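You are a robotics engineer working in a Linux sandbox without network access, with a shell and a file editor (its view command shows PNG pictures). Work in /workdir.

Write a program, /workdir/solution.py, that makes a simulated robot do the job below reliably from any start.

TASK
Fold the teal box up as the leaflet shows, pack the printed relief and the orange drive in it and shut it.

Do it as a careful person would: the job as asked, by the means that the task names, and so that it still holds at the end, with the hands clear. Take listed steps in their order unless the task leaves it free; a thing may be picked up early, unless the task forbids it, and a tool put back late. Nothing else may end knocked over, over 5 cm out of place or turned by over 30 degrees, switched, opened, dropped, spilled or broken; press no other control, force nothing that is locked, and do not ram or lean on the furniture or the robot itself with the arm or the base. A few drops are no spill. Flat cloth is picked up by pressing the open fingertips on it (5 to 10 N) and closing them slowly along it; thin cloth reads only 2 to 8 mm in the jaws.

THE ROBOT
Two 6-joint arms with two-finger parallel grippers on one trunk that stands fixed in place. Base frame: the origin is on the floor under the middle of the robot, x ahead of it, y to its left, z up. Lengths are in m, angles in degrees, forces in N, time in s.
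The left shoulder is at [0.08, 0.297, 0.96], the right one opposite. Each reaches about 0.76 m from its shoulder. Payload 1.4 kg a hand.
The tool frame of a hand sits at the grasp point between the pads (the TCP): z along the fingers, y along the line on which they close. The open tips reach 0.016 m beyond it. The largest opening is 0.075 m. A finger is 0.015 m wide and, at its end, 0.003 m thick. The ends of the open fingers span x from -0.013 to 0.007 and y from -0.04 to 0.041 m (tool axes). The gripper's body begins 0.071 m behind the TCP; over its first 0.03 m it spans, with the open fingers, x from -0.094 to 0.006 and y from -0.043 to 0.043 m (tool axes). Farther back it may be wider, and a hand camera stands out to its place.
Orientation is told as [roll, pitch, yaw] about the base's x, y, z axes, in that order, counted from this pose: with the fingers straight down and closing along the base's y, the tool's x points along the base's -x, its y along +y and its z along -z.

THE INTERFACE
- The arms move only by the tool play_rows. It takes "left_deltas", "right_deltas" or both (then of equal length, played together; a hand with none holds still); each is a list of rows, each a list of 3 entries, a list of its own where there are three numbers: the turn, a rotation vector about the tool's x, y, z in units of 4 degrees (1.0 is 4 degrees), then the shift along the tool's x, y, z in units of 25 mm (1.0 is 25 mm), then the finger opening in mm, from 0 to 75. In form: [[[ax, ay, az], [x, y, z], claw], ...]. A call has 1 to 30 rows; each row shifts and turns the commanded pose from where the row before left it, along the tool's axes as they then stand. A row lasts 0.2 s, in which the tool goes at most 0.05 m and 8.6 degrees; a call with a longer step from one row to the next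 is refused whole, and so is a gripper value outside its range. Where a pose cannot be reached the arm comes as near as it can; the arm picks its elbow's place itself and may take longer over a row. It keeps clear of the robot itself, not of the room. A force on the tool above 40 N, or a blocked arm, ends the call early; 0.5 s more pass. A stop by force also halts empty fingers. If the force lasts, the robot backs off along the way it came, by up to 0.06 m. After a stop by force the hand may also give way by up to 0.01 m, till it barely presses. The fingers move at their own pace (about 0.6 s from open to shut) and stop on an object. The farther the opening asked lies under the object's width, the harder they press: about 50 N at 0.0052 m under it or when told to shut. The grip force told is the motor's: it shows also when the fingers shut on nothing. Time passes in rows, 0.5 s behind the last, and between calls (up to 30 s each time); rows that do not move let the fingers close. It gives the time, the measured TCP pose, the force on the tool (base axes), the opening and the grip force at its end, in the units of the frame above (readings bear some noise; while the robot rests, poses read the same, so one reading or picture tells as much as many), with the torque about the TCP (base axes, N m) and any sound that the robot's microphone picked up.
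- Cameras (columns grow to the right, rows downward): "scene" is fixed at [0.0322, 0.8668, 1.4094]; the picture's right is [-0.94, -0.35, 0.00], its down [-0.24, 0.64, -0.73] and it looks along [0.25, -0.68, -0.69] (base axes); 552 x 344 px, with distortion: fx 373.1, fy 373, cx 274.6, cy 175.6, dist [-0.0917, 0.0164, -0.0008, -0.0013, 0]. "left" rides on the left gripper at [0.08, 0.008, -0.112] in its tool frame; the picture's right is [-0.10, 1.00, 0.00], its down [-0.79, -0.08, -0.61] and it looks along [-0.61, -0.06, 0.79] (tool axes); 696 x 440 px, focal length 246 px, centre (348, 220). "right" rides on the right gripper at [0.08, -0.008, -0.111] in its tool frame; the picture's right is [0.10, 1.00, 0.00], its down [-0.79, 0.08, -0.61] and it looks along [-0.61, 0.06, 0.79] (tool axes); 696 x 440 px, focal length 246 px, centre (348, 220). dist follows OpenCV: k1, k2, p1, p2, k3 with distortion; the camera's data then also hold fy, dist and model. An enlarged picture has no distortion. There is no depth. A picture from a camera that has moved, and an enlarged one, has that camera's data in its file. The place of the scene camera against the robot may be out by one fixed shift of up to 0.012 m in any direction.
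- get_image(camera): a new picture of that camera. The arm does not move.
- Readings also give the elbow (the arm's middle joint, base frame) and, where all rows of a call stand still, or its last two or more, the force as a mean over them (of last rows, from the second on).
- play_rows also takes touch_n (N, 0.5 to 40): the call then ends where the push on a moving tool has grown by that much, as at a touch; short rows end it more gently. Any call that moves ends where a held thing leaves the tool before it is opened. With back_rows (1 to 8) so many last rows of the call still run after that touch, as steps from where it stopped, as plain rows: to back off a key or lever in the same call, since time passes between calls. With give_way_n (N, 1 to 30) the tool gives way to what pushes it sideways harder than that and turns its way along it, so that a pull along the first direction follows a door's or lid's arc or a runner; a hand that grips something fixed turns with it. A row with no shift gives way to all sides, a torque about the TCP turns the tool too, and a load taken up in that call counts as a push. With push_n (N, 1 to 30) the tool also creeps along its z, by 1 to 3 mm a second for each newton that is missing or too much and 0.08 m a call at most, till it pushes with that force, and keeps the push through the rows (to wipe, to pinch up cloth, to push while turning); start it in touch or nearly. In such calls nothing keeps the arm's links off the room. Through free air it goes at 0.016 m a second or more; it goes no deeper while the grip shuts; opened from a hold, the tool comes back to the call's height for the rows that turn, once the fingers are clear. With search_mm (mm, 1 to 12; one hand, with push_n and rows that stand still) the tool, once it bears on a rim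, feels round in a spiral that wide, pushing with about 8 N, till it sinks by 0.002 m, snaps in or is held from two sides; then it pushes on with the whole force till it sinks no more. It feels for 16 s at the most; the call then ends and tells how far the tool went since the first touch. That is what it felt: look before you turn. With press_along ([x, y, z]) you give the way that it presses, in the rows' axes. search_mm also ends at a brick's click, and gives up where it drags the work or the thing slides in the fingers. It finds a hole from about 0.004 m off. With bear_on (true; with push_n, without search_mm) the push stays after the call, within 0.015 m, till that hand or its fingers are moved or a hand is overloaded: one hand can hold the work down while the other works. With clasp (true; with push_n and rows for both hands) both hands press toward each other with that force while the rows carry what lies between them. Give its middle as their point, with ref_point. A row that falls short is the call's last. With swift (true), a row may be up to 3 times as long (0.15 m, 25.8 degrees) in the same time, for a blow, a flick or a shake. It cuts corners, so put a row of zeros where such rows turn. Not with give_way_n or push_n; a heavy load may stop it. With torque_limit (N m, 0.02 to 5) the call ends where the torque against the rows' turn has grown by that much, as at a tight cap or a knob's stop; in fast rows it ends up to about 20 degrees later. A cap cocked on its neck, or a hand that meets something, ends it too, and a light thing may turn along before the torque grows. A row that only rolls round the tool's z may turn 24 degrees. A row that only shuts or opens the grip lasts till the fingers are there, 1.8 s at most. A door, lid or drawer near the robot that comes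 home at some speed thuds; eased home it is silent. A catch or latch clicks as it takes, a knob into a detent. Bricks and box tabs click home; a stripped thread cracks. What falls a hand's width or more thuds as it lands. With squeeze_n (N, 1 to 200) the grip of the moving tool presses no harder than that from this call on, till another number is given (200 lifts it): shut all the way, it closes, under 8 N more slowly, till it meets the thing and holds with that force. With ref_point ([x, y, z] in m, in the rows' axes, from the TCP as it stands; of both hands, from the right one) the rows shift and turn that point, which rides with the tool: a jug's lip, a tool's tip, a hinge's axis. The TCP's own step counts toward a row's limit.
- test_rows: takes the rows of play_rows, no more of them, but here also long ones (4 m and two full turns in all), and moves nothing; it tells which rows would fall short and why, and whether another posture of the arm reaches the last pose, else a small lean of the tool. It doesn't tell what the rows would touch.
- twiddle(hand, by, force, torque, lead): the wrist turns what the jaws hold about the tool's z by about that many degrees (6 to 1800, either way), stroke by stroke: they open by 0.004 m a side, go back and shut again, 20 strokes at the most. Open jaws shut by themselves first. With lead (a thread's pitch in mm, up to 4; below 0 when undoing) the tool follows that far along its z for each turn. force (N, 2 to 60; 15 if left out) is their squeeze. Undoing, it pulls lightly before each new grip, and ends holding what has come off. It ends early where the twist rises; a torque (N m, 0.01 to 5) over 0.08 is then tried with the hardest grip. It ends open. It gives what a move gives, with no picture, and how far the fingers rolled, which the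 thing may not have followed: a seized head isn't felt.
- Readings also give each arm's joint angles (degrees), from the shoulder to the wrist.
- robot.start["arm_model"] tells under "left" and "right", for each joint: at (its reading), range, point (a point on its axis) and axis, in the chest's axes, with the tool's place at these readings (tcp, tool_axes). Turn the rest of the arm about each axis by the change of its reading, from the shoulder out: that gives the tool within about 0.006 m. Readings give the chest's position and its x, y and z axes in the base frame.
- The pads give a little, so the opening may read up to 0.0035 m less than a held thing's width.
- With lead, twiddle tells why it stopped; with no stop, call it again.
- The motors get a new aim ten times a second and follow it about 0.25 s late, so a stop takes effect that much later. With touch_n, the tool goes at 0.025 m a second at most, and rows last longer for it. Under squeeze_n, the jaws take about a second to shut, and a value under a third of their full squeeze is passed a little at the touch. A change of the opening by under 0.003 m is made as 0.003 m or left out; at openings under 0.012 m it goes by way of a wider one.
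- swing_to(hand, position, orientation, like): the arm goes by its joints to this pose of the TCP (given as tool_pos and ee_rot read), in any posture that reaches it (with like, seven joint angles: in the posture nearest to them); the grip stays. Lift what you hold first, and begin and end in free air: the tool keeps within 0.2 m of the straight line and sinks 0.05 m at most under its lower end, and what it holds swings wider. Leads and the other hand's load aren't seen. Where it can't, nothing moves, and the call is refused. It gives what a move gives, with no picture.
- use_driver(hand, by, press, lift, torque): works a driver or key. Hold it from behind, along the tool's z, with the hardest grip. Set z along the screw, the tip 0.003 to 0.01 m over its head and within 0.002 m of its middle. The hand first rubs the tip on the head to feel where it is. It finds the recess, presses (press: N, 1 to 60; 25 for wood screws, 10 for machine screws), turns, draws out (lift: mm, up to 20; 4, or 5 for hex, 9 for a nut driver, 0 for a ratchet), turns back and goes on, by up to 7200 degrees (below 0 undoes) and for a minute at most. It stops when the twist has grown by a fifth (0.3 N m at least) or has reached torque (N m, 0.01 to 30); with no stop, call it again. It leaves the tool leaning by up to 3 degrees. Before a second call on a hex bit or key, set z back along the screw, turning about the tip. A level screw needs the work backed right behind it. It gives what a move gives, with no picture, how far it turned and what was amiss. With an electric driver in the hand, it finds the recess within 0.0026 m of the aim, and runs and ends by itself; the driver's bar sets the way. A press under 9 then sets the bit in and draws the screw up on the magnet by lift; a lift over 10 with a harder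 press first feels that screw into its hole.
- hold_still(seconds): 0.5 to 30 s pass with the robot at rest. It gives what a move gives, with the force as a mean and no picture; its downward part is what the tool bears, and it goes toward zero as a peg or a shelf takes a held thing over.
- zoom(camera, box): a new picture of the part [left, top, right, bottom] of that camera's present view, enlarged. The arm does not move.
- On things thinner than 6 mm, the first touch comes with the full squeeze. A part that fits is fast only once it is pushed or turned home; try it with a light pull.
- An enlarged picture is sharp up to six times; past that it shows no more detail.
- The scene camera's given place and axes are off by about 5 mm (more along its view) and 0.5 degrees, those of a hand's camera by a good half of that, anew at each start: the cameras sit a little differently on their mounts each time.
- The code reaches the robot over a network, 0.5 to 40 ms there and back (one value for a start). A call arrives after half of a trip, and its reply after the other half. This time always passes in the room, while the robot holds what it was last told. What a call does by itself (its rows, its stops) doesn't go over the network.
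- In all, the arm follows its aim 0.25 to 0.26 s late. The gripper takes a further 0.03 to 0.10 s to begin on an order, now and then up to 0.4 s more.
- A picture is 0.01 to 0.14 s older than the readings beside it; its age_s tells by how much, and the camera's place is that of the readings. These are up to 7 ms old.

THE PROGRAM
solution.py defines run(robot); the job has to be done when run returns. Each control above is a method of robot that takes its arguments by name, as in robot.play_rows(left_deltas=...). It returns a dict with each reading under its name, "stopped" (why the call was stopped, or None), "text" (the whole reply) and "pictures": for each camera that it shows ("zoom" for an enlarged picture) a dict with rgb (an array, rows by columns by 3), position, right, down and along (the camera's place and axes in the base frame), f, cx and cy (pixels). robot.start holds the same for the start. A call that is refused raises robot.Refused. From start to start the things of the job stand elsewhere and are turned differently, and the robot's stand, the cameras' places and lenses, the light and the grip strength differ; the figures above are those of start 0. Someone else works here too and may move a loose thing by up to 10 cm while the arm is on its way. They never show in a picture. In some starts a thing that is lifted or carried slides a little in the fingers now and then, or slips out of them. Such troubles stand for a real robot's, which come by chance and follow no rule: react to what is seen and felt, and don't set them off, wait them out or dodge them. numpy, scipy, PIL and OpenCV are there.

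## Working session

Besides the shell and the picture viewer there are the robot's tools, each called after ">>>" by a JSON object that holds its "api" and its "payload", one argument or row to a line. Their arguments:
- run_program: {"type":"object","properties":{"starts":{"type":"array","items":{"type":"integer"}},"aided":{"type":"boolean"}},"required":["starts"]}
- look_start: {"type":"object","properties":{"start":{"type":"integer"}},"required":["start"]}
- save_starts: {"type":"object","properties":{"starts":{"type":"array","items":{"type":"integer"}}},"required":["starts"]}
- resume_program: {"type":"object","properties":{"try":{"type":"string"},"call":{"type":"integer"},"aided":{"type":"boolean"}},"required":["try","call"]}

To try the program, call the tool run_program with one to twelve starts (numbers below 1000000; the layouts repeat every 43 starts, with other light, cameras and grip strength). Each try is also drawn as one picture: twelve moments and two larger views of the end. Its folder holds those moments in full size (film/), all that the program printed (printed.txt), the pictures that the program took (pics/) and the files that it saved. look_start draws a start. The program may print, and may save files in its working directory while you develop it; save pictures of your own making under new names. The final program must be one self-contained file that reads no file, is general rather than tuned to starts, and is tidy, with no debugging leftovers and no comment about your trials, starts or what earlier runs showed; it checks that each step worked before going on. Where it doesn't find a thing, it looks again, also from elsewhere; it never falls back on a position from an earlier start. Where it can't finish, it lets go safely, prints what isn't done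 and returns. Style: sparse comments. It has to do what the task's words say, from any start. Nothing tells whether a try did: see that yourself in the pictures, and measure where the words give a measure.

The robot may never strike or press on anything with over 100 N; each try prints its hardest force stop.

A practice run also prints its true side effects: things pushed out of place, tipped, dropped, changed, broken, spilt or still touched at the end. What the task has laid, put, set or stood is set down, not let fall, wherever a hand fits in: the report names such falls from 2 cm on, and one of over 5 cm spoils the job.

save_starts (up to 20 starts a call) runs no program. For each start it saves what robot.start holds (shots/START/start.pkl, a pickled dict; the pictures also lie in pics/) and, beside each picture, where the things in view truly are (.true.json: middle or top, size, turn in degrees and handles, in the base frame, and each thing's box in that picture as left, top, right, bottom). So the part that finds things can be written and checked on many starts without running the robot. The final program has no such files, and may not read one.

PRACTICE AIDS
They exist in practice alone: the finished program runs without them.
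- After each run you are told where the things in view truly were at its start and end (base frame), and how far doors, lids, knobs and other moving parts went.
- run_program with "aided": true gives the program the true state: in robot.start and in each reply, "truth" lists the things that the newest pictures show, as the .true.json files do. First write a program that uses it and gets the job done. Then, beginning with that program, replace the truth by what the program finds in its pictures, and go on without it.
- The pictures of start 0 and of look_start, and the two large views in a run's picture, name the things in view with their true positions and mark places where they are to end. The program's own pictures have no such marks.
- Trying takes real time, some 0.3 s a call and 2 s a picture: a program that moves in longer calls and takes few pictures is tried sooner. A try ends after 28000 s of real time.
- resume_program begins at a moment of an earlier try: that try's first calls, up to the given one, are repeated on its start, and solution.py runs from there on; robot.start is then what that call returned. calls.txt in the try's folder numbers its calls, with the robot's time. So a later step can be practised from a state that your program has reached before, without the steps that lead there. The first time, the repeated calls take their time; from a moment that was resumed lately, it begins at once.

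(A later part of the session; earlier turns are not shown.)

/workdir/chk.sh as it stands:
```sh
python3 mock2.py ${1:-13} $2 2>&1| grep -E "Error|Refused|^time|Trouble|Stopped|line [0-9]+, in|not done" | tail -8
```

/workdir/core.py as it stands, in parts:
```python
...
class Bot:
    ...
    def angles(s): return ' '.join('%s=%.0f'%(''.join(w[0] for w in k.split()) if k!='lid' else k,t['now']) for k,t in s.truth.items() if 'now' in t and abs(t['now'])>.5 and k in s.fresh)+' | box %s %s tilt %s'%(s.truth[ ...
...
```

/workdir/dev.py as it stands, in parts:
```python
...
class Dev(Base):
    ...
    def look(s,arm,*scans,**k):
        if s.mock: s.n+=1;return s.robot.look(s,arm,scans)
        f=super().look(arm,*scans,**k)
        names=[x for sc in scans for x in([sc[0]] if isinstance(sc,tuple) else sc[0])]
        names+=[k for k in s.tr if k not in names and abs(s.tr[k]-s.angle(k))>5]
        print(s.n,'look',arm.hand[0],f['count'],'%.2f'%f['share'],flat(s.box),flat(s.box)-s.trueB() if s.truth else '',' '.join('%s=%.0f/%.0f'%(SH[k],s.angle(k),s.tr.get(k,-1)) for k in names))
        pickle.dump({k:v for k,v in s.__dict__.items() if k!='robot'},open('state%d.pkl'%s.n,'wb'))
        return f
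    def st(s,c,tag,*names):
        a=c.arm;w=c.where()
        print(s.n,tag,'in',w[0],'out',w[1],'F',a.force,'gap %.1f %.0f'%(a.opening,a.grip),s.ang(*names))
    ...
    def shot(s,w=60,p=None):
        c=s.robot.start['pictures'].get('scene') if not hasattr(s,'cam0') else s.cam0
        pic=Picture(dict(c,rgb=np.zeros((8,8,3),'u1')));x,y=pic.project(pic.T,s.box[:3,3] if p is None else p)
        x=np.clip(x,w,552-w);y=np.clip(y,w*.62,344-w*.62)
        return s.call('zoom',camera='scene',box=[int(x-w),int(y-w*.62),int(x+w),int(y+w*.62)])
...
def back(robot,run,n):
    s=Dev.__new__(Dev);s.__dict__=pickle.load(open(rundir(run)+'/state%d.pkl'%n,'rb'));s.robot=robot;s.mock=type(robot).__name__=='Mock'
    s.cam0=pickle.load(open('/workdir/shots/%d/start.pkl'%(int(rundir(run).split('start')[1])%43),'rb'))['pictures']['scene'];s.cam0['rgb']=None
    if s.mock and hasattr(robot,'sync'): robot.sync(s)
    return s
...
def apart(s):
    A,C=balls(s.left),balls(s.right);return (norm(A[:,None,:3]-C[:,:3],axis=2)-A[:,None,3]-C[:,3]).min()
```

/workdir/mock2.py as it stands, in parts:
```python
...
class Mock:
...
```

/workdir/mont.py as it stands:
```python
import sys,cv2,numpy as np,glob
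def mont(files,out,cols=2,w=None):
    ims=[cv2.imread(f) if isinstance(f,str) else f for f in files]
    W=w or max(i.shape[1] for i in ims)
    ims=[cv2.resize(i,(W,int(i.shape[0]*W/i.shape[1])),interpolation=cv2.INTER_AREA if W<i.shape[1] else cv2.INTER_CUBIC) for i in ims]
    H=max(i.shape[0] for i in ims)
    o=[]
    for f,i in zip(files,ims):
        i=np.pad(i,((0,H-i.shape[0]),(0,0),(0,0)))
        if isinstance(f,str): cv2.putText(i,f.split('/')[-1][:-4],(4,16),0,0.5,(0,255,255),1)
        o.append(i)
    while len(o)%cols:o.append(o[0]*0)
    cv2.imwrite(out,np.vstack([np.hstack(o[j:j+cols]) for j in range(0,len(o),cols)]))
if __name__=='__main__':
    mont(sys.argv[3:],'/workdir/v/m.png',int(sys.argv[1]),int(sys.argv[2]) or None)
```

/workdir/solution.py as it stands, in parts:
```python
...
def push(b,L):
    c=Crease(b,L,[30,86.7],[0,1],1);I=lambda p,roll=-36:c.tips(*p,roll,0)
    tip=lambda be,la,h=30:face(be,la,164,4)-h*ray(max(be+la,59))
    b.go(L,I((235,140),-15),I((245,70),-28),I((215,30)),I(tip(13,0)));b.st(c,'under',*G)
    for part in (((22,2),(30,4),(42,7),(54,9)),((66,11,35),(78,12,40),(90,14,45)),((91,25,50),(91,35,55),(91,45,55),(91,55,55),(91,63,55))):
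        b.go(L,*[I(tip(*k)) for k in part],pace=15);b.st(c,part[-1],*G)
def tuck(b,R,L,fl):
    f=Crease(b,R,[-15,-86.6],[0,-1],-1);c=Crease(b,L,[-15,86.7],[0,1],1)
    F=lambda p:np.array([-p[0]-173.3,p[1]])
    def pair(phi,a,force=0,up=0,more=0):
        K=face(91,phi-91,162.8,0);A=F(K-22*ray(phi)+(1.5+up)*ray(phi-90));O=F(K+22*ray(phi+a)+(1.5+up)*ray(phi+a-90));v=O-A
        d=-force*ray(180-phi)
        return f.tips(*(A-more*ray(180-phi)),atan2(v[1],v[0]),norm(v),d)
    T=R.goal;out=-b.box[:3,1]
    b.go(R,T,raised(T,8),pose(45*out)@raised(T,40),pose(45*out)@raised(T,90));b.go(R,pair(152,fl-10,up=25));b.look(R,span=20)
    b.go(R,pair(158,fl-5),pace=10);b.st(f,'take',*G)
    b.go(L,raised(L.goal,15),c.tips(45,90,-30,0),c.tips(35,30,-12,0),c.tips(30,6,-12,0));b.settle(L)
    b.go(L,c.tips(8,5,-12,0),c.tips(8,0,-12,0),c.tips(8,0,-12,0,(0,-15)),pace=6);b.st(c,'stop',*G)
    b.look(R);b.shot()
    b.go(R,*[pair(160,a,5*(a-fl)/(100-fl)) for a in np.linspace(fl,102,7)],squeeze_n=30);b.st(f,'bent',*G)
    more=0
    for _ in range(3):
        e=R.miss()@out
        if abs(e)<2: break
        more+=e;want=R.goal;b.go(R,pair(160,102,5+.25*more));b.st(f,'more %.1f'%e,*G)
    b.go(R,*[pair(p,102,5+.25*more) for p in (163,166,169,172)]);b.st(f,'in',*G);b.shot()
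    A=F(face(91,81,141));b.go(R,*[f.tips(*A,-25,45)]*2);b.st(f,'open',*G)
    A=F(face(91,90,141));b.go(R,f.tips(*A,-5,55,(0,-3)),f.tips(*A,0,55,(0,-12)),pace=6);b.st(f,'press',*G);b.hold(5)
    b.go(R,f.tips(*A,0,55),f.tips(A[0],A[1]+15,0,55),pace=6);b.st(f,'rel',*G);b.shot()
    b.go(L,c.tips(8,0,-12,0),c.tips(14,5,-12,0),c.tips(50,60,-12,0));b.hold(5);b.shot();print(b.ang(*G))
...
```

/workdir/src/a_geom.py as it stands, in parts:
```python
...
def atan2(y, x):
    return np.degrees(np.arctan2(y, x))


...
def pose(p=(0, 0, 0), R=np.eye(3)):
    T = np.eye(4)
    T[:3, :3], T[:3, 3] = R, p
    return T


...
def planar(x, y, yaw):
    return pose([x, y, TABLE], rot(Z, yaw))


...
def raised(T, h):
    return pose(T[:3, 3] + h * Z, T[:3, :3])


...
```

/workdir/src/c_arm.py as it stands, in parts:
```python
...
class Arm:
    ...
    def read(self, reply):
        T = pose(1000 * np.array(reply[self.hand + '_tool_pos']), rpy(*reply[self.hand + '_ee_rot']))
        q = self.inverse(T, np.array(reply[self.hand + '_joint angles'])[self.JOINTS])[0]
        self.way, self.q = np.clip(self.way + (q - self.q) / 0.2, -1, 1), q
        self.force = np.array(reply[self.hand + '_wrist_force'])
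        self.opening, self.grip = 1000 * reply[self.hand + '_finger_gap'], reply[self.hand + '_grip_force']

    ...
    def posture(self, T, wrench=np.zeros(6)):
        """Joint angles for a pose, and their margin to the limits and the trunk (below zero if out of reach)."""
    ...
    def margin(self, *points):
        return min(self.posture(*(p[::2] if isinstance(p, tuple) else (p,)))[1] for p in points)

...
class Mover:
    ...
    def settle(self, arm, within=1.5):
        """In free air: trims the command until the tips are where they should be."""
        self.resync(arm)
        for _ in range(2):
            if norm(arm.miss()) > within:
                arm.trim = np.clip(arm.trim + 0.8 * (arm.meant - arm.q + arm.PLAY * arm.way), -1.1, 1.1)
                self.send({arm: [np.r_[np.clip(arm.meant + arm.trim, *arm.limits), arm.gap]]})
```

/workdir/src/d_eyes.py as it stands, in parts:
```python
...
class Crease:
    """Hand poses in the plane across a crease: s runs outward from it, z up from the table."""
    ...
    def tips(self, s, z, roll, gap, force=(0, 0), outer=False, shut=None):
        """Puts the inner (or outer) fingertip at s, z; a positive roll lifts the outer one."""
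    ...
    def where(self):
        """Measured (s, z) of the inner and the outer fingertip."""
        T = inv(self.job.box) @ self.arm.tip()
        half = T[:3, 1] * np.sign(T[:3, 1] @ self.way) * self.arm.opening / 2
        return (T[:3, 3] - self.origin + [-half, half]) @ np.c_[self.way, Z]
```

```bash
cd /workdir; cat > t7.py <<'E'
from dev import *
import mock2
m=mock2.Mock(13);b=back(m,70,428);L,R=b.arms
def face(be,la,r,off=1.5): return [0,1.5]+43*ray(be)+r*ray(be+la)+off*ray(be+la-90)
F=lambda p:np.array([-p[0]-173.3,p[1]])
for By in (100,145,175):
  b.box=planar(378,By,-1)
  f=Crease(b,R,[-15,-86.6],[0,-1],-1)
  def pair(phi,a,force=0,up=0,more=0):
        K=face(91,phi-91,162.8,0);A=F(K-22*ray(phi)+(1.5+up)*ray(phi-90));O=F(K+22*ray(phi+a)+(1.5+up)*ray(phi+a-90));v=O-A
        d=-force*ray(180-phi)
        return f.tips(*(A-more*ray(180-phi)),atan2(v[1],v[0]),norm(v),d),atan2(v[1],v[0]),norm(v)
  for k in ((152,46,0,25),(152,46,0,12),(158,51),(160,102,5),(172,102,5)):
    o=[]
    for f.lean in (-30,-15,0,15,30):
        p,r,g=pair(*k);o.append(int(R.margin(p)))
    print(By,k,int(r),int(g),o)
E
python3 t7.py
```

```text
100 (152, 46, 0, 25) 5 61 [-125, -87, -40, 19, 37]
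100 (152, 46, 0, 12) 4 51 [-120, -80, -6, 22, 39]
100 (158, 51) -3 41 [-89, -26, 23, 41, 57]
100 (160, 102, 5) -30 30 [7, 39, 59, 64, 44]
100 (172, 102, 5) -42 30 [21, 40, 49, 52, 36]
145 (152, 46, 0, 25) 5 61 [-117, -84, -49, 4, 28]
145 (152, 46, 0, 12) 4 51 [-112, -79, -42, 10, 31]
145 (158, 51) -3 41 [-84, -40, 13, 34, 51]
145 (160, 102, 5) -30 30 [-35, 34, 58, 65, 46]
145 (172, 102, 5) -42 30 [10, 41, 51, 59, 39]
175 (152, 46, 0, 25) 5 61 [-114, -82, -52, -16, 16]
175 (152, 46, 0, 12) 4 51 [-110, -77, -47, -8, 20]
175 (158, 51) -3 41 [-69, -44, -35, 26, 45]
175 (160, 102, 5) -30 30 [-23, 24, 51, 63, 47]
175 (172, 102, 5) -42 30 [-9, 42, 53, 60, 40]
```

```bash
cd /workdir; sed -i 's/f=Crease(b,R,\[-15,-86.6\],\[0,-1\],-1);c=/f=Crease(b,R,[-15,-86.6],[0,-1],-1);f.lean=25;c=/; s/up=25/up=14/' solution.py; sh chk.sh
```

```text
time 105 pics 6 cpu 1 {'lift limit j3': (0, 393, 'l', 382, 485, 811), 'tuck apart': (10, 408, 'r', 357, 88, 866)}
```

```bash
cd /workdir; sed -i 's/c=Crease(b,L,\[30,86.7\]/c=Crease(b,L,[40,86.7]/; s/((66,11,35),(78,12,40),(90,14,45)),((91,25,50),(91,35,55),(91,45,55),(91,55,55),(91,63,55))/((66,11,35),(78,12,40),(90,14,45)),((91,25,53),(91,35,61),(91,45,69),(91,55,75),(91,63,78))/' solution.py; sh chk.sh
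```

```text
time 105 pics 6 cpu 1 {'lift limit j3': (0, 393, 'l', 382, 485, 811), 'push limit j3': (0, 403, 'l', 421, 476, 810)}
```

>>> {"api": "resume_program", "payload": {
  "try": "runs/068_start13",
  "call": 362,
  "aided": true
}}

```text
start 13: the program crashed; ended at 708 s after 51 calls; force stops 0; side effects: scan box lid is still touched; picture: runs/076_start13/film.png
truly, at the start (base frame, m): teal box middle [0.419, 0.055, 0.741], turned -10.0 degrees; printed relief middle [0.403, -0.168, 0.752], turned 171.0 degrees; teal box inside top [0.419, 0.056, 0.743], turned -10.0 degrees; orange drive middle [0.538, -0.239, 0.749], turned 114.0 degrees; teal box left side middle [0.317, 0.073, 0.741], turned to 0.0 degrees (shut 90.0, open 0.0); teal box left back ear middle [0.337, 0.179, 0.741], turned to 0.0 degrees (shut 90.0, open 0.0); teal box left front ear middle [0.298, -0.035, 0.741], turned to -0.0 degrees (shut 90.0, open 0.0); teal box back wall middle [0.438, 0.161, 0.741], turned to -0.0 degrees (shut 90.0, open 0.0); teal box front wall middle [0.399, -0.052, 0.741], turned to -0.0 degrees (shut 90.0, open 0.0); teal box wall top middle [0.395, -0.076, 0.741], turned to 0.0 degrees (shut 90.0, open 0.0); teal box inner wall middle [0.39, -0.1, 0.741], turned to 0.0 degrees (shut 90.0, open 0.0); teal box right side middle [0.52, 0.036, 0.741], turned to 0.0 degrees (shut 90.0, open 0.0); teal box left lid wing middle [0.365, 0.282, 0.741], turned to 0.0 degrees (shut 90.0, open 0.0); teal box right back ear middle [0.539, 0.142, 0.741], turned to 0.0 degrees (shut 90.0, open 0.0); teal box lid middle [0.457, 0.262, 0.741], turned to 0.0 degrees (shut 90.0, open 0.0); teal box right front ear middle [0.5, -0.072,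 0.741], turned to -0.0 degrees (shut 90.0, open 0.0)
truly, at the end (base frame, m): teal box middle [0.387, 0.165, 0.741], turned -19.0 degrees; printed relief middle [0.403, -0.168, 0.752], turned 171.0 degrees; teal box inside top [0.387, 0.166, 0.743], turned -19.0 degrees; orange drive middle [0.538, -0.239, 0.749], turned 114.0 degrees; teal box lid flap middle [0.363, 0.097, 0.852], turned to 60.5 degrees (shut 90.0, open 0.0); teal box lid middle [0.391, 0.178, 0.823], turned to 61.4 degrees (shut 90.0, open 0.0); teal box right lid wing middle [0.459, 0.143, 0.81], turned to 97.5 degrees (shut 90.0, open 0.0); teal box right side middle [0.464, 0.137, 0.763], turned to 88.9 degrees (shut 90.0, open 0.0); teal box wall top middle [0.359, 0.086, 0.785], turned to 85.5 degrees (shut 90.0, open 0.0); teal box right back ear middle [0.469, 0.224, 0.763], turned to 90.0 degrees (shut 90.0, open 0.0); teal box back wall middle [0.415, 0.246, 0.763], turned to 90.6 degrees (shut 90.0, open 0.0); teal box left lid wing middle [0.315, 0.194, 0.81], turned to 87.7 degrees (shut 90.0, open 0.0); teal box inner wall middle [0.36, 0.09, 0.764], turned to 93.6 degrees (shut 90.0, open 0.0); teal box front wall middle [0.358, 0.083, 0.763], turned to 89.3 degrees (shut 90.0, open 0.0); teal box right front ear middle [0.411, 0.068, 0.764], turned to 89.5 degrees (shut 90.0, open 0.0); teal box left back ear middle [0.359, 0.26, 0.763], turned to 95.5 degrees (shut 90.0, open 0.0)
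truly, parts that move: teal box left side turns from 90 (shut) to 0 (open) degrees: 0 at the start, 0 to 88.9 on the way, 88.9 at the end; teal box left back ear turns from 90 (shut) to 0 (open) degrees: 0 at the start, 0 to 168.8 on the way, 95.5 at the end; teal box left front ear turns from 90 (shut) to 0 (open) degrees: -0 at the start, -0 to 89.8 on the way, 89.5 at the end; teal box back wall turns from 90 (shut) to 0 (open) degrees: -0 at the start, -0.5 to 90.6 on the way, 90.6 at the end; teal box front wall turns from 90 (shut) to 0 (open) degrees: -0 at the start, -0 to 89.8 on the way, 89.3 at the end; teal box wall top turns from 90 (shut) to 0 (open) degrees: 0 at the start, 0 to 85.5 on the way, 85.5 at the end; teal box inner wall turns from 90 (shut) to 0 (open) degrees: 0 at the start, 0 to 93.6 on the way, 93.6 at the end; teal box right side turns from 90 (shut) to 0 (open) degrees: 0 at the start, 0 to 88.9 on the way, 88.9 at the end
367 sq in [-33.7   1.3] out [31.3  0.7] F [ 0.3  0.8 22. ] gap 65.0 12 fla=25
368 roll in [-40.2   3.5] out [-1.7 23.8] F [ 0.   0.8 25.1] gap 43.5 0 fla=93
369 over in [-39.6   3.9] out [-10.2  19. ] F [ 0.2  1.  24. ] gap 33.1 0 fla=110
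373 look l 210 0.77 [374.2 145.1  -1.4] [-6.8 -0.9 -0.4] fla=61/60
376 look r 220 0.81 [377.1 146.7  -1.5] [-3.9  0.7 -0.5] 
383 ear 0 s-=89 be-=80 fe-=90 fro=89 top=85 inn=94 s+=89 w-=88 be+=157 fe+=90 w+=98 fla=60
386 look l 144 0.83 [374.7 144.5  -1.6] [-7.3 -3.5 -0.6] be+=90/90
391 ear 0 s-=89 be-=168 fe-=90 fro=89 top=85 inn=94 s+=89 w-=88 be+=90 fe+=90 w+=98 fla=60
394 look l 163 0.90 [375.7 144.7  -1.4] [-6.3 -3.3 -0.4] be-=95/96
400 grip in [209.5  12.8] out [211.9  11.5] F [-0.8 -0.7  0.2] gap 2.7 14 fla=60 w+=98 w-=88 be+=90 be-=96
402 up in [ 88.2 199.5] out [ 90.4 201.1] F [-2.2  2.1  0.1] gap 2.7 14 bac=48 lid=15 fla=61 w+=98 w-=88 be+=90 be-=96
405 free in [169.2 150.6] out [198.8 150.1] F [-0.4 -0.1 -0.8] gap 29.6 0 bac=23 lid=-1 fla=60 w+=98 w-=88 be+=90 be-=96
406 under in [184.7  16. ] out [184.7  16. ] F [2.2 1.1 0.2] gap 0.0 0 bac=15 lid=-1 fla=61 w+=98 w-=88 be+=90 be-=96
407 (54, 9) in [ 95.  151.4] out [ 95.  151.4] F [ 2.4  0.7 -0.6] gap 0.0 0 bac=49 lid=11 fla=60 w+=98 w-=88 be+=90 be-=96
408 (90, 14, 45) in [-22.1 160.4] out [-22.1 160.4] F [1.7 1.3 0.5] gap 0.0 0 bac=91 lid=11 fla=60 w+=98 w-=88 be+=90 be-=96
409 (91, 63, 78) in [-75.5  96.8] out [-75.5  96.8] F [0.3 2.4 6.9] gap 0.0 0 bac=91 lid=56 fla=60 w+=98 w-=88 be+=90 be-=96
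Traceback (most recent call last):
  File "solution.py", line 53, in run
    lift(b,L,fl);push(b,L);tuck(b,R,L,fl)
                           ~~~~^^^^^^^^^^
  File "solution.py", line 29, in tuck
    b.go(R,T,raised(T,8),pose(45*out)@raised(T,40),pose(45*out)@raised(T,90));b.go(R,pair(152,fl-10,up=14));b.look(R,span=20)
                                                                                                            ~~~~~~^^^^^^^^^^^
  File "/workdir/dev.py", line 29, in look
    f=super().look(arm,*scans,**k)
  File "/workdir/src/d_eyes.py", line 24, in look
    raise Trouble('the box is not where it was expected')
a_geom.Trouble: the box is not where it was expected
```

```bash
cd /workdir
cat > t7.py <<'E'
from dev import *
import mock2
m=mock2.Mock(13);b=back(m,70,428);L,R=b.arms
def face(be,la,r,off=1.5): return [0,1.5]+43*ray(be)+r*ray(be+la)+off*ray(be+la-90)
F=lambda p:np.array([-p[0]-173.3,p[1]])
def put(a,p):
    T=p[0];q,mg=a.posture(T,p[2]);a.meant=q;a.goal=T;a.gap=p[1];return mg
for By in (100,160):
  b.box=planar(378,By,-1)
  for uL,uR in ((40,-15),(50,-30),(55,-45),(-40,30)):
   f=Crease(b,R,[uR,-86.6],[0,-1],-1);c=Crease(b,L,[uL,86.7],[0,1],1)
   for h,ll in ((30,0),(45,0),(30,-15),(30,15)):
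    o=[];c.lean=ll;mL=put(L,c.tips(*(face(91,63,164,4)-h*ray(154)),-38,0))
    for f.lean in (20,32):
      for roll in (0,-15,-25):
        A=F(face(91,63,143,8));mg=put(R,f.tips(*A,roll,60));o.append((int(apart(b)),int(mg)))
    print(By,uL,uR,h,ll,int(mL),o)
E
python3 t7.py
```

```text
100 40 -15 30 0 48 [(5, 39), (26, 60), (38, 64), (15, 52), (35, 51), (43, 44)]
100 40 -15 45 0 48 [(17, 39), (39, 60), (46, 64), (26, 52), (47, 51), (49, 44)]
100 40 -15 30 -15 18 [(17, 39), (33, 60), (42, 64), (33, 52), (46, 51), (46, 44)]
100 40 -15 30 15 59 [(3, 39), (24, 60), (32, 64), (2, 52), (26, 51), (38, 44)]
100 50 -30 30 0 46 [(19, 40), (36, 61), (49, 61), (34, 48), (50, 38), (62, 31)]
100 50 -30 45 0 46 [(29, 40), (47, 61), (60, 61), (43, 48), (60, 38), (72, 31)]
100 50 -30 30 -15 15 [(38, 40), (50, 61), (60, 61), (51, 48), (67, 38), (70, 31)]
100 50 -30 30 15 59 [(4, 40), (25, 61), (40, 61), (14, 48), (34, 38), (48, 31)]
100 55 -45 30 0 45 [(35, 40), (49, 61), (60, 57), (41, 34), (63, 24), (75, 17)]
100 55 -45 45 0 45 [(43, 40), (59, 61), (70, 57), (54, 34), (74, 24), (85, 17)]
100 55 -45 30 -15 14 [(53, 40), (67, 61), (73, 57), (54, 34), (78, 24), (89, 17)]
100 55 -45 30 15 59 [(15, 40), (33, 61), (46, 57), (25, 34), (43, 24), (53, 17)]
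100 -40 30 30 0 53 [(4, 36), (17, 57), (23, 70), (3, 51), (13, 71), (19, 63)]
100 -40 30 45 0 52 [(17, 36), (30, 57), (33, 70), (16, 51), (27, 71), (31, 63)]
100 -40 30 30 -15 35 [(-11, 36), (7, 57), (11, 70), (-5, 51), (4, 71), (9, 63)]
100 -40 30 30 15 43 [(12, 36), (28, 57), (34, 70), (9, 51), (22, 71), (28, 63)]
160 40 -15 30 0 42 [(5, 29), (26, 54), (38, 65), (15, 42), (35, 54), (43, 48)]
160 40 -15 45 0 42 [(17, 29), (39, 54), (46, 65), (26, 42), (47, 54), (49, 48)]
160 40 -15 30 -15 14 [(17, 29), (33, 54), (42, 65), (33, 42), (46, 54), (46, 48)]
160 40 -15 30 15 55 [(3, 29), (24, 54), (32, 65), (2, 42), (26, 54), (38, 48)]
160 50 -30 30 0 41 [(19, 30), (36, 55), (49, 63), (34, 43), (50, 40), (62, 34)]
160 50 -30 45 0 41 [(29, 30), (47, 55), (60, 63), (43, 43), (60, 40), (72, 34)]
160 50 -30 30 -15 12 [(38, 30), (50, 55), (60, 63), (51, 43), (67, 40), (70, 34)]
160 50 -30 30 15 55 [(4, 30), (25, 55), (40, 63), (14, 43), (34, 40), (48, 34)]
160 55 -45 30 0 40 [(35, 31), (49, 56), (60, 60), (41, 36), (63, 27), (75, 20)]
160 55 -45 45 0 40 [(43, 31), (59, 56), (70, 60), (54, 36), (74, 27), (85, 20)]
160 55 -45 30 -15 10 [(46, 31), (67, 56), (73, 60), (54, 36), (78, 27), (89, 20)]
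160 55 -45 30 15 55 [(15, 31), (33, 56), (46, 60), (25, 36), (43, 27), (53, 20)]
160 -40 30 30 0 51 [(4, 16), (17, 46), (23, 59), (3, 37), (13, 59), (19, 65)]
160 -40 30 45 0 51 [(17, 16), (30, 46), (33, 59), (16, 37), (27, 59), (31, 65)]
160 -40 30 30 -15 29 [(-11, 16), (7, 46), (11, 59), (-5, 37), (4, 59), (9, 65)]
160 -40 30 30 15 40 [(12, 16), (28, 46), (34, 59), (9, 37), (22, 59), (28, 65)]
```

```bash
cd /workdir; python3 - <<'E'
s=open('solution.py').read()
s=s.replace("((66,11,35),(78,12,40),(90,14,45)),((91,25,53),(91,35,61),(91,45,69),(91,55,75),(91,63,78))","((66,11),(78,12),(90,14)),((91,25),(91,35),(91,45),(91,55),(91,63))")
s=s.replace("[40,86.7]","[42,86.7]").replace("[-15,","[-18,").replace("f.lean=25","f.lean=20")
a=s.index("    b.go(R,T,raised(T,8)");e=s.index("    b.go(L,raised(L.goal,15)")
s=s[:a]+"""    on=lambda la,up,roll,gap:f.tips(*F(face(91,la,141,1.5+up)),roll,gap)
    b.angles.update(back=91,lid=62)
    b.go(R,T,raised(T,8),pose(45*out)@raised(T,40),pose(50*out)@raised(T,95));b.go(R,on(62,16,-18,65));b.look(R,('lid',50,75),span=20)
    b.go(R,on(62,16,-18,65),on(68,0,-18,65),pace=10);b.st(f,'take',*G)
"""+s[e:]
s=s.replace("    b.look(R);b.shot()\n","    b.go(R,on(68,0,2,65));b.look(R,('lid',60,78));b.shot();b.go(R,on(68,0,2,65),pair(159,fl-12));b.st(f,'over',*G)\n")
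a=s.index("    b=back(");s=s[:a]+"    b=back(robot,76,405);L,R=b.arms;fl=61\n    push(b,L);tuck(b,R,L,fl)\n"
open('solution.py','w').write(s)
E
sh chk.sh
```

```text
time 44 pics 2 cpu 0 {'tuck apart': (21, 410, 'r', 356, 82, 854)}
```

>>> {"api": "resume_program", "payload": {
  "try": "runs/076_start13",
  "call": 405,
  "aided": true
}}

```text
start 13: the program crashed; ended at 708 s after 8 calls; force stops 0; side effects: scan box lid is still touched; picture: runs/077_start13/film.png
truly, at the start (base frame, m): teal box middle [0.419, 0.055, 0.741], turned -10.0 degrees; printed relief middle [0.403, -0.168, 0.752], turned 171.0 degrees; teal box inside top [0.419, 0.056, 0.743], turned -10.0 degrees; orange drive middle [0.538, -0.239, 0.749], turned 114.0 degrees; teal box left side middle [0.317, 0.073, 0.741], turned to 0.0 degrees (shut 90.0, open 0.0); teal box left back ear middle [0.337, 0.179, 0.741], turned to 0.0 degrees (shut 90.0, open 0.0); teal box left front ear middle [0.298, -0.035, 0.741], turned to -0.0 degrees (shut 90.0, open 0.0); teal box back wall middle [0.438, 0.161, 0.741], turned to -0.0 degrees (shut 90.0, open 0.0); teal box front wall middle [0.399, -0.052, 0.741], turned to -0.0 degrees (shut 90.0, open 0.0); teal box wall top middle [0.395, -0.076, 0.741], turned to 0.0 degrees (shut 90.0, open 0.0); teal box inner wall middle [0.39, -0.1, 0.741], turned to 0.0 degrees (shut 90.0, open 0.0); teal box right side middle [0.52, 0.036, 0.741], turned to 0.0 degrees (shut 90.0, open 0.0); teal box left lid wing middle [0.365, 0.282, 0.741], turned to 0.0 degrees (shut 90.0, open 0.0); teal box right back ear middle [0.539, 0.142, 0.741], turned to 0.0 degrees (shut 90.0, open 0.0); teal box lid middle [0.457, 0.262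, 0.741], turned to 0.0 degrees (shut 90.0, open 0.0); teal box right front ear middle [0.5, -0.072, 0.741], turned to -0.0 degrees (shut 90.0, open 0.0)
truly, at the end (base frame, m): teal box middle [0.404, 0.158, 0.741], turned -21.0 degrees; printed relief middle [0.403, -0.168, 0.752], turned 171.0 degrees; teal box inside top [0.404, 0.16, 0.743], turned -21.0 degrees; orange drive middle [0.538, -0.239, 0.749], turned 114.0 degrees; teal box lid flap middle [0.377, 0.09, 0.851], turned to 59.8 degrees (shut 90.0, open 0.0); teal box lid middle [0.409, 0.171, 0.822], turned to 61.8 degrees (shut 90.0, open 0.0); teal box right lid wing middle [0.475, 0.134, 0.809], turned to 97.5 degrees (shut 90.0, open 0.0); teal box wall top middle [0.373, 0.08, 0.785], turned to 85.5 degrees (shut 90.0, open 0.0); teal box inner wall middle [0.375, 0.084, 0.764], turned to 93.5 degrees (shut 90.0, open 0.0); teal box front wall middle [0.372, 0.077, 0.763], turned to 89.3 degrees (shut 90.0, open 0.0); teal box left front ear middle [0.322, 0.1, 0.764], turned to 89.5 degrees (shut 90.0, open 0.0); teal box right side middle [0.48, 0.128, 0.763], turned to 88.9 degrees (shut 90.0, open 0.0); teal box right front ear middle [0.424, 0.06, 0.764], turned to 89.5 degrees (shut 90.0, open 0.0); teal box left lid wing middle [0.333, 0.19, 0.809], turned to 87.7 degrees (shut 90.0, open 0.0); teal box right back ear middle [0.488, 0.215, 0.763], turned to 90.0 degrees (shut 90.0, open 0.0); teal box back wall middle [0.435, 0.239, 0.763], turned to 90.6 degrees (shut 90.0, open 0.0)
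truly, parts that move: teal box left side turns from 90 (shut) to 0 (open) degrees: 0 at the start, 0 to 88.9 on the way, 88.9 at the end; teal box left back ear turns from 90 (shut) to 0 (open) degrees: 0 at the start, 0 to 168.8 on the way, 95.7 at the end; teal box left front ear turns from 90 (shut) to 0 (open) degrees: -0 at the start, -0 to 89.5 on the way, 89.5 at the end; teal box back wall turns from 90 (shut) to 0 (open) degrees: -0 at the start, -0.1 to 90.6 on the way, 90.6 at the end; teal box front wall turns from 90 (shut) to 0 (open) degrees: -0 at the start, -0 to 89.7 on the way, 89.3 at the end; teal box wall top turns from 90 (shut) to 0 (open) degrees: 0 at the start, 0 to 85.5 on the way, 85.5 at the end; teal box inner wall turns from 90 (shut) to 0 (open) degrees: 0 at the start, 0 to 93.6 on the way, 93.5 at the end; teal box right side turns from 90 (shut) to 0 (open) degrees: 0 at the start, 0 to 88.9 on the way, 88.9 at the end
406 under in [184.6  15.4] out [184.6  15.4] F [ 2.1  1.7 -0.9] gap 0.0 0 bac=15 lid=-1 fla=61 w+=98 w-=88 be+=90 be-=96
407 (54, 9) in [ 95.1 150.4] out [ 95.1 150.4] F [-0.9 -0.3  0.7] gap 0.0 0 bac=49 lid=11 fla=60 w+=98 w-=88 be+=90 be-=96
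408 (90, 14) in [-25.5 173.3] out [-25.5 173.3] F [1.6 1.  0.2] gap 0.0 0 bac=91 lid=11 fla=60 w+=98 w-=88 be+=90 be-=96
409 (91, 63) in [-107.3  115.8] out [-107.3  115.8] F [-0.2  4.5  4.3] gap 0.0 0 bac=91 lid=57 fla=60 w+=98 w-=88 be+=90 be-=96
Traceback (most recent call last):
  File "solution.py", line 49, in run
    push(b,L);tuck(b,R,L,fl)
              ~~~~^^^^^^^^^^
  File "solution.py", line 31, in tuck
    b.go(R,T,raised(T,8),pose(45*out)@raised(T,40),pose(50*out)@raised(T,95));b.go(R,on(62,16,-18,65));b.look(R,('lid',50,75),span=20)
                                                                                                       ~~~~~~^^^^^^^^^^^^^^^^^^^^^^^^^
  File "/workdir/dev.py", line 29, in look
    f=super().look(arm,*scans,**k)
  File "/workdir/src/d_eyes.py", line 24, in look
    raise Trouble('the box is not where it was expected')
a_geom.Trouble: the box is not where it was expected
```

```bash
cd /workdir; ls runs/077_start13/film runs/077_start13/pics; python3 mont.py 2 600 runs/077_start13/film/0[5-7]* runs/077_start13/pics/*right.png
```

```text
runs/077_start13/film:
00_623s.png
01_623s.png
02_656s.png
03_656s.png
04_656s.png
05_656s.png
06_691s.png
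07_691s.png
08_691s.png
09_691s.png
10_708s.png
11_708s.png

runs/077_start13/pics:
464_zoom.json
464_zoom.png
471_right.json
471_right.png
472_right.json
472_right.png
```

View /workdir/v/m.png

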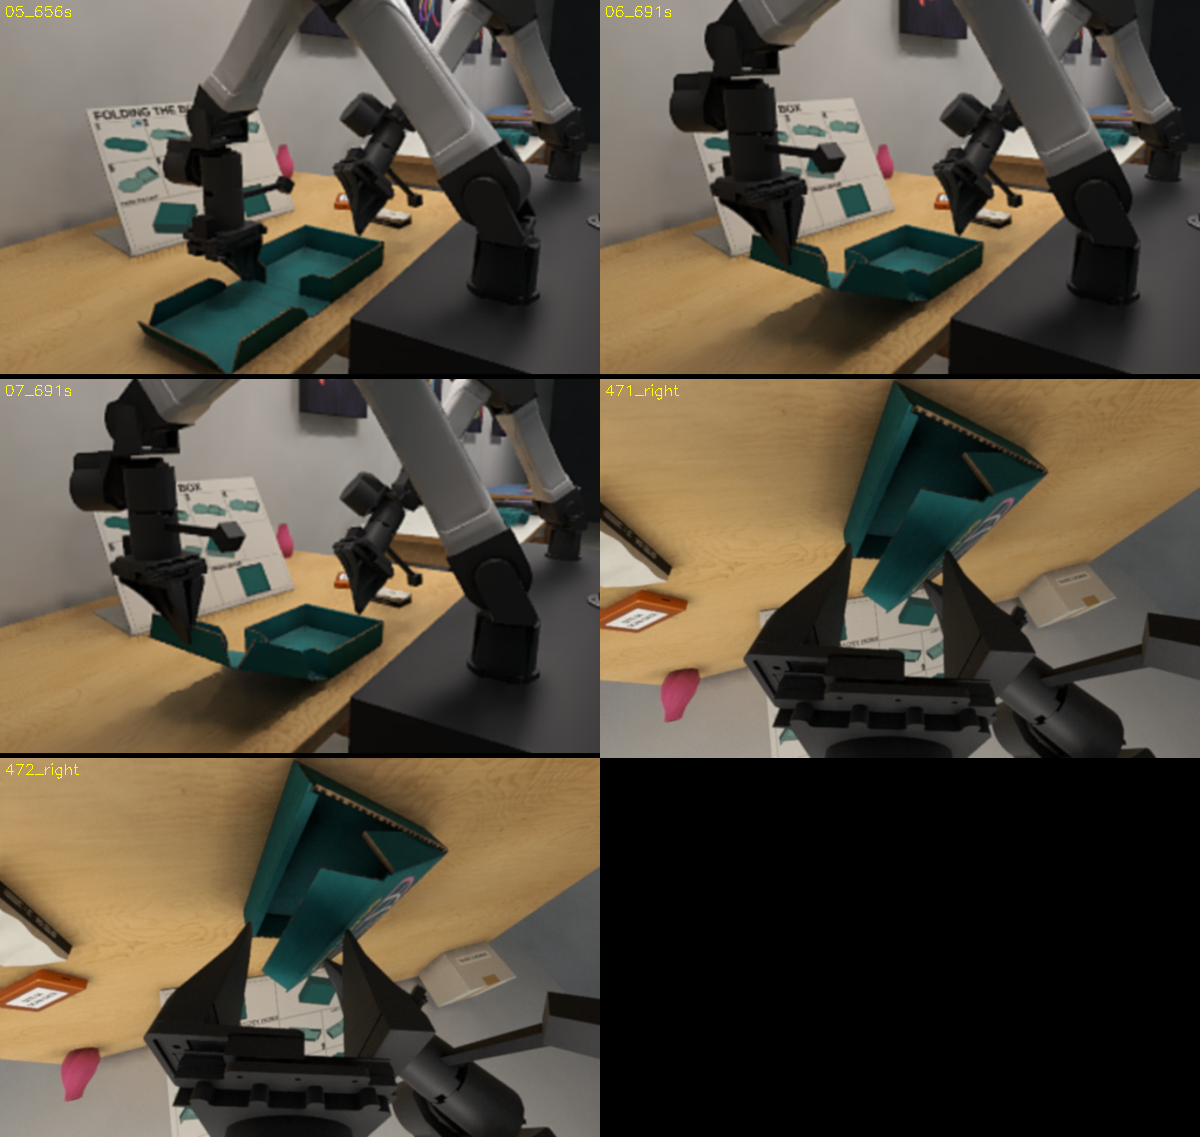

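```bash
cd /workdir; python3 - <<'E'
s=open('solution.py').read()
s=s.replace("    push(b,L);tuck","""    f=Crease(b,R,[-18,-86.6],[0,-1],-1);f.lean=10
    b.go(R,R.goal,raised(R.goal,20),f.tips(-2,62,-48,0),f.tips(-2,52,-48,0));b.settle(R);b.go(R,f.tips(-2,47,-48,0),f.tips(-2,47,-48,0,(0,-11)),pace=4);b.st(f,'pin',*G)
    push(b,L);tuck""")
s=s.replace("b.go(R,T,raised(T,8),pose(45*out)@raised(T,40),pose(50*out)@raised(T,95))","b.go(R,T,pose(10*out)@raised(T,8),pose(50*out)@raised(T,30),pose(60*out)@raised(T,90));b.st(c,'left',*G)")
open('solution.py','w').write(s)
E
sh chk.sh
```

```text
time 48 pics 2 cpu 1 {'push limit j3': (0, 408, 'l', 426, 475, 810), 'tuck apart': (21, 413, 'r', 356, 82, 854)}
```

>>> {"api": "resume_program", "payload": {
  "try": "runs/076_start13",
  "call": 405,
  "aided": true
}}

```text
start 13: the program crashed; ended at 699 s after 4 calls; force stops 1, the hardest at 40 N; side effects: none; picture: runs/078_start13/film.png
truly, at the start (base frame, m): teal box middle [0.419, 0.055, 0.741], turned -10.0 degrees; printed relief middle [0.403, -0.168, 0.752], turned 171.0 degrees; teal box inside top [0.419, 0.056, 0.743], turned -10.0 degrees; orange drive middle [0.538, -0.239, 0.749], turned 114.0 degrees; teal box left side middle [0.317, 0.073, 0.741], turned to 0.0 degrees (shut 90.0, open 0.0); teal box left back ear middle [0.337, 0.179, 0.741], turned to 0.0 degrees (shut 90.0, open 0.0); teal box left front ear middle [0.298, -0.035, 0.741], turned to -0.0 degrees (shut 90.0, open 0.0); teal box back wall middle [0.438, 0.161, 0.741], turned to -0.0 degrees (shut 90.0, open 0.0); teal box front wall middle [0.399, -0.052, 0.741], turned to -0.0 degrees (shut 90.0, open 0.0); teal box wall top middle [0.395, -0.076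, 0.741], turned to 0.0 degrees (shut 90.0, open 0.0); teal box inner wall middle [0.39, -0.1, 0.741], turned to 0.0 degrees (shut 90.0, open 0.0); teal box right side middle [0.52, 0.036, 0.741], turned to 0.0 degrees (shut 90.0, open 0.0); teal box left lid wing middle [0.365, 0.282, 0.741], turned to 0.0 degrees (shut 90.0, open 0.0); teal box right back ear middle [0.539, 0.142, 0.741], turned to 0.0 degrees (shut 90.0, open 0.0); teal box lid middle [0.457, 0.262, 0.741], turned to 0.0 degrees (shut 90.0, open 0.0); teal box right front ear middle [0.5, -0.072, 0.741], turned to -0.0 degrees (shut 90.0, open 0.0)
truly, at the end (base frame, m): teal box middle [0.383, 0.149, 0.741], turned -2.0 degrees; printed relief middle [0.403, -0.168, 0.752], turned 171.0 degrees; teal box inside top [0.383, 0.15, 0.743], turned -2.0 degrees; orange drive middle [0.538, -0.239, 0.749], turned 114.0 degrees; teal box front wall middle [0.381, 0.062, 0.763], turned to 89.3 degrees (shut 90.0, open 0.0); teal box inner wall middle [0.381, 0.069, 0.764], turned to 93.6 degrees (shut 90.0, open 0.0); teal box wall top middle [0.381, 0.065, 0.785], turned to 85.5 degrees (shut 90.0, open 0.0); teal box lid flap middle [0.392, 0.439, 0.809], turned to 60.5 degrees (shut 90.0, open 0.0); teal box right front ear middle [0.436, 0.064, 0.763], turned to 89.5 degrees (shut 90.0, open 0.0); teal box left side middle [0.301, 0.151, 0.763], turned to 88.9 degrees (shut 90.0, open 0.0); teal box lid middle [0.389, 0.356, 0.773], turned to -0.6 degrees (shut 90.0, open 0.0); teal box left lid wing middle [0.312, 0.357, 0.789], turned to 87.7 degrees (shut 90.0, open 0.0); teal box right lid wing middle [0.464, 0.353, 0.789], turned to 97.5 degrees (shut 90.0, open 0.0); teal box right side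 middle [0.465, 0.146, 0.763], turned to 88.9 degrees (shut 90.0, open 0.0); teal box left back ear middle [0.328, 0.231, 0.763], turned to 95.7 degrees (shut 90.0, open 0.0); teal box back wall middle [0.386, 0.256, 0.747], turned to 14.8 degrees (shut 90.0, open 0.0)
truly, parts that move: teal box left side turns from 90 (shut) to 0 (open) degrees: 0 at the start, 0 to 88.9 on the way, 88.9 at the end; teal box left back ear turns from 90 (shut) to 0 (open) degrees: 0 at the start, 0 to 95.7 on the way, 95.7 at the end; teal box left front ear turns from 90 (shut) to 0 (open) degrees: -0 at the start, -0 to -0 on the way, -0 at the end; teal box back wall turns from 90 (shut) to 0 (open) degrees: -0 at the start, -0 to 14.8 on the way, 14.8 at the end; teal box front wall turns from 90 (shut) to 0 (open) degrees: -0 at the start, -0 to 89.3 on the way, 89.3 at the end; teal box wall top turns from 90 (shut) to 0 (open) degrees: 0 at the start, 0 to 85.5 on the way, 85.5 at the end; teal box inner wall turns from 90 (shut) to 0 (open) degrees: 0 at the start, 0 to 93.6 on the way, 93.6 at the end; teal box right side turns from 90 (shut) to 0 (open) degrees: 0 at the start, 0 to 88.9 on the way, 88.9 at the end
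409 STOP stopped in row 5 (right hand): the force on the tool passed its limit at 40 N (the readings are from after the stop); the commanded pose is now the measured one
Traceback (most recent call last):
  File "solution.py", line 50, in run
    b.go(R,R.goal,raised(R.goal,20),f.tips(-2,62,-48,0),f.tips(-2,52,-48,0));b.settle(R);b.go(R,f.tips(-2,47,-48,0),f.tips(-2,47,-48,0,(0,-11)),pace=4);b.st(f,'pin',*G)
                                                                                         ~~~~^^^^^^^^^^^^^^^^^^^^^^^^^^^^^^^^^^^^^^^^^^^^^^^^^^^^^^^^^^
  File "/workdir/src/c_arm.py", line 196, in go
    self.send({arm: plan}, **options)
    ~~~~~~~~~^^^^^^^^^^^^^^^^^^^^^^^^
  File "/workdir/src/c_arm.py", line 183, in send
    raise Stopped('a move was cut short: %s' % (reply.get('stopped') or 'out of reach'))
c_arm.Stopped: a move was cut short: stopped in row 5 (right hand): the force on the tool passed its limit at 40 N (the readings are from after the stop); the commanded pose is now the measured one
```

```bash
cd /workdir; cat > t7.py <<'E'
from dev import *
import mock2
m=mock2.Mock(13)
for n in (406,407,408,409):
    b=back(m,78,n);L,R=b.arms;f=Crease(b,R,[-18,-86.6],[0,-1],-1)
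    print(n,'q',R.q,'sent',R.sent,'meant',R.meant,'F',R.force,f.where()[0],R.opening)
print(R.limits)
E
python3 t7.py; tail -4 runs/078_start13/calls.txt
```

```text
406 q [ 36.   35.9 120.6 -19.8  59.6  51.9] sent [ 35.7  36.  121.2 -20.1  59.2  51.9] meant [ 35.7  35.6 120.9 -19.8  59.2  51.9] F [-0.6  0.6  0.4] [-4.5 50.5] 0.0
407 q [ 35.7  35.8 120.7 -19.7  59.5  51.9] sent [ 35.3  35.8 121.4 -20.1  58.9  51.9] meant [ 35.7  35.6 120.9 -19.8  59.2  51.9] F [ 0.8  0.1 -1.1] [-3.1 50.9] 0.0
408 q [ 35.4  35.8 120.7 -19.9  59.1  51.9] sent [ 35.1  35.6 121.6 -20.2  58.6  52. ] meant [ 35.7  35.6 120.9 -19.8  59.2  51.9] F [ 0.5 -0.3 -0.2] [-2.1 51.5] 0.0
409 q [ 35.7  39.4 122.8 -17.2  63.2  51.1] sent [ 35.7  40.6 123.4 -12.7  65.2  49.8] meant [ 35.7  36.5 121.  -20.8  59.2  51.9] F [-0.3 -1.2 -0.4] [23.5  6. ] 0.0
[[-148.  -88.    2.  -88.    2. -118.]
 [ 173.  118.  175.   88.  178.  118.]]
406 696.2 s play_rows
407 696.9 s play_rows
408 697.6 s play_rows
409 699.4 s play_rows
```

```bash
cd /workdir
python3 - <<'E'
s=open('solution.py').read()
s=s.replace("f.tips(-2,62,-48,0),f.tips(-2,52,-48,0));b.settle(R);b.go(R,f.tips(-2,47,-48,0),f.tips(-2,47,-48,0,(0,-11)),pace=4)","f.tips(-5,62,-35,0),f.tips(-5,54,-35,0));b.settle(R);b.go(R,*[f.tips(-5,43,-35,0,(0,-F)) for F in (0,0,2,5,10)],pace=4)")
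open('solution.py','w').write(s)
E
sh chk.sh
```

```text
time 48 pics 2 cpu 1 {'push limit j3': (0, 408, 'l', 426, 475, 810), 'tuck apart': (21, 413, 'r', 356, 82, 854)}
```

>>> {"api": "resume_program", "payload": {
  "try": "runs/076_start13",
  "call": 405,
  "aided": true
}}

```text
start 13: the program crashed; ended at 713 s after 12 calls; force stops 0; side effects: scan box lid is still touched; picture: runs/079_start13/film.png
truly, at the start (base frame, m): teal box middle [0.419, 0.055, 0.741], turned -10.0 degrees; printed relief middle [0.403, -0.168, 0.752], turned 171.0 degrees; teal box inside top [0.419, 0.056, 0.743], turned -10.0 degrees; orange drive middle [0.538, -0.239, 0.749], turned 114.0 degrees; teal box left side middle [0.317, 0.073, 0.741], turned to 0.0 degrees (shut 90.0, open 0.0); teal box left back ear middle [0.337, 0.179, 0.741], turned to 0.0 degrees (shut 90.0, open 0.0); teal box left front ear middle [0.298, -0.035, 0.741], turned to -0.0 degrees (shut 90.0, open 0.0); teal box back wall middle [0.438, 0.161, 0.741], turned to -0.0 degrees (shut 90.0, open 0.0); teal box front wall middle [0.399, -0.052, 0.741], turned to -0.0 degrees (shut 90.0, open 0.0); teal box wall top middle [0.395, -0.076, 0.741], turned to 0.0 degrees (shut 90.0, open 0.0); teal box inner wall middle [0.39, -0.1, 0.741], turned to 0.0 degrees (shut 90.0, open 0.0); teal box right side middle [0.52, 0.036, 0.741], turned to 0.0 degrees (shut 90.0, open 0.0); teal box left lid wing middle [0.365, 0.282, 0.741], turned to 0.0 degrees (shut 90.0, open 0.0); teal box right back ear middle [0.539, 0.142, 0.741], turned to 0.0 degrees (shut 90.0, open 0.0); teal box lid middle [0.457, 0.262, 0.741], turned to 0.0 degrees (shut 90.0, open 0.0); teal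 box right front ear middle [0.5, -0.072, 0.741], turned to -0.0 degrees (shut 90.0, open 0.0)
truly, at the end (base frame, m): teal box middle [0.385, 0.15, 0.741], turned -2.0 degrees; printed relief middle [0.403, -0.168, 0.752], turned 171.0 degrees; teal box inside top [0.385, 0.152, 0.743], turned -2.0 degrees; orange drive middle [0.538, -0.239, 0.749], turned 114.0 degrees; teal box lid flap middle [0.383, 0.076, 0.847], turned to 60.4 degrees (shut 90.0, open 0.0); teal box lid middle [0.385, 0.163, 0.821], turned to 63.2 degrees (shut 90.0, open 0.0); teal box right lid wing middle [0.46, 0.151, 0.807], turned to 97.5 degrees (shut 90.0, open 0.0); teal box wall top middle [0.382, 0.067, 0.785], turned to 85.4 degrees (shut 90.0, open 0.0); teal box right side middle [0.467, 0.148, 0.763], turned to 88.9 degrees (shut 90.0, open 0.0); teal box left lid wing middle [0.308, 0.156, 0.807], turned to 87.7 degrees (shut 90.0, open 0.0); teal box left front ear middle [0.328, 0.069, 0.763], turned to 89.5 degrees (shut 90.0, open 0.0); teal box inner wall middle [0.383, 0.071, 0.764], turned to 93.6 degrees (shut 90.0, open 0.0); teal box front wall middle [0.382, 0.064, 0.763], turned to 89.3 degrees (shut 90.0, open 0.0); teal box right front ear middle [0.437, 0.065, 0.763], turned to 89.5 degrees (shut 90.0, open 0.0); teal box left side middle [0.303, 0.153, 0.763], turned to 88.9 degrees (shut 90.0, open 0.0); teal box right back ear middle [0.445, 0.232, 0.763], turned to 90.1 degrees (shut 90.0, open 0.0)
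truly, parts that move: teal box left side turns from 90 (shut) to 0 (open) degrees: 0 at the start, 0 to 88.9 on the way, 88.9 at the end; teal box left back ear turns from 90 (shut) to 0 (open) degrees: 0 at the start, 0 to 95.7 on the way, 95.7 at the end; teal box left front ear turns from 90 (shut) to 0 (open) degrees: -0 at the start, -0 to 89.5 on the way, 89.5 at the end; teal box back wall turns from 90 (shut) to 0 (open) degrees: -0 at the start, -0 to 90.6 on the way, 90.6 at the end; teal box front wall turns from 90 (shut) to 0 (open) degrees: -0 at the start, -0 to 90.4 on the way, 89.3 at the end; teal box wall top turns from 90 (shut) to 0 (open) degrees: 0 at the start, 0 to 85.5 on the way, 85.4 at the end; teal box inner wall turns from 90 (shut) to 0 (open) degrees: 0 at the start, 0 to 93.6 on the way, 93.6 at the end; teal box right side turns from 90 (shut) to 0 (open) degrees: 0 at the start, 0 to 88.9 on the way, 88.9 at the end
409 pin in [-8.2 47.2] out [-8.2 47.2] F [-1.4 -1.1 12.9] gap 0.0 6 bac=23 lid=-1 fla=60 w+=98 w-=88 be+=90 be-=96
410 under in [188.3  14.6] out [188.3  14.6] F [ 3.2  2.9 -0.1] gap 0.0 0 bac=15 lid=-1 fla=63 w+=98 w-=88 be+=90 be-=96
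411 (54, 9) in [ 93.5 150.2] out [ 93.5 150.2] F [-0.5  1.6  0.7] gap 0.0 0 bac=51 lid=11 fla=60 w+=98 w-=88 be+=90 be-=96
412 (90, 14) in [-24.9 173.3] out [-24.9 173.3] F [2.1 1.9 0.5] gap 0.0 0 bac=91 lid=12 fla=60 w+=98 w-=88 be+=90 be-=96
413 (91, 63) in [-115.8  106.9] out [-115.8  106.9] F [0.9 2.1 1.7] gap 0.0 0 bac=91 lid=63 fla=60 w+=98 w-=88 be+=90 be-=96
414 left in [-115.8  106.9] out [-115.8  106.9] F [1.  0.9 0.7] gap 0.0 0 bac=91 lid=63 fla=60 w+=98 w-=88 be+=90 be-=96
Traceback (most recent call last):
  File "solution.py", line 51, in run
    push(b,L);tuck(b,R,L,fl)
              ~~~~^^^^^^^^^^
  File "solution.py", line 31, in tuck
    b.go(R,T,pose(10*out)@raised(T,8),pose(50*out)@raised(T,30),pose(60*out)@raised(T,90));b.st(c,'left',*G);b.go(R,on(62,16,-18,65));b.look(R,('lid',50,75),span=20)
                                                                                                                                      ~~~~~~^^^^^^^^^^^^^^^^^^^^^^^^^
  File "/workdir/dev.py", line 29, in look
    f=super().look(arm,*scans,**k)
  File "/workdir/src/d_eyes.py", line 24, in look
    raise Trouble('the box is not where it was expected')
a_geom.Trouble: the box is not where it was expected
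```

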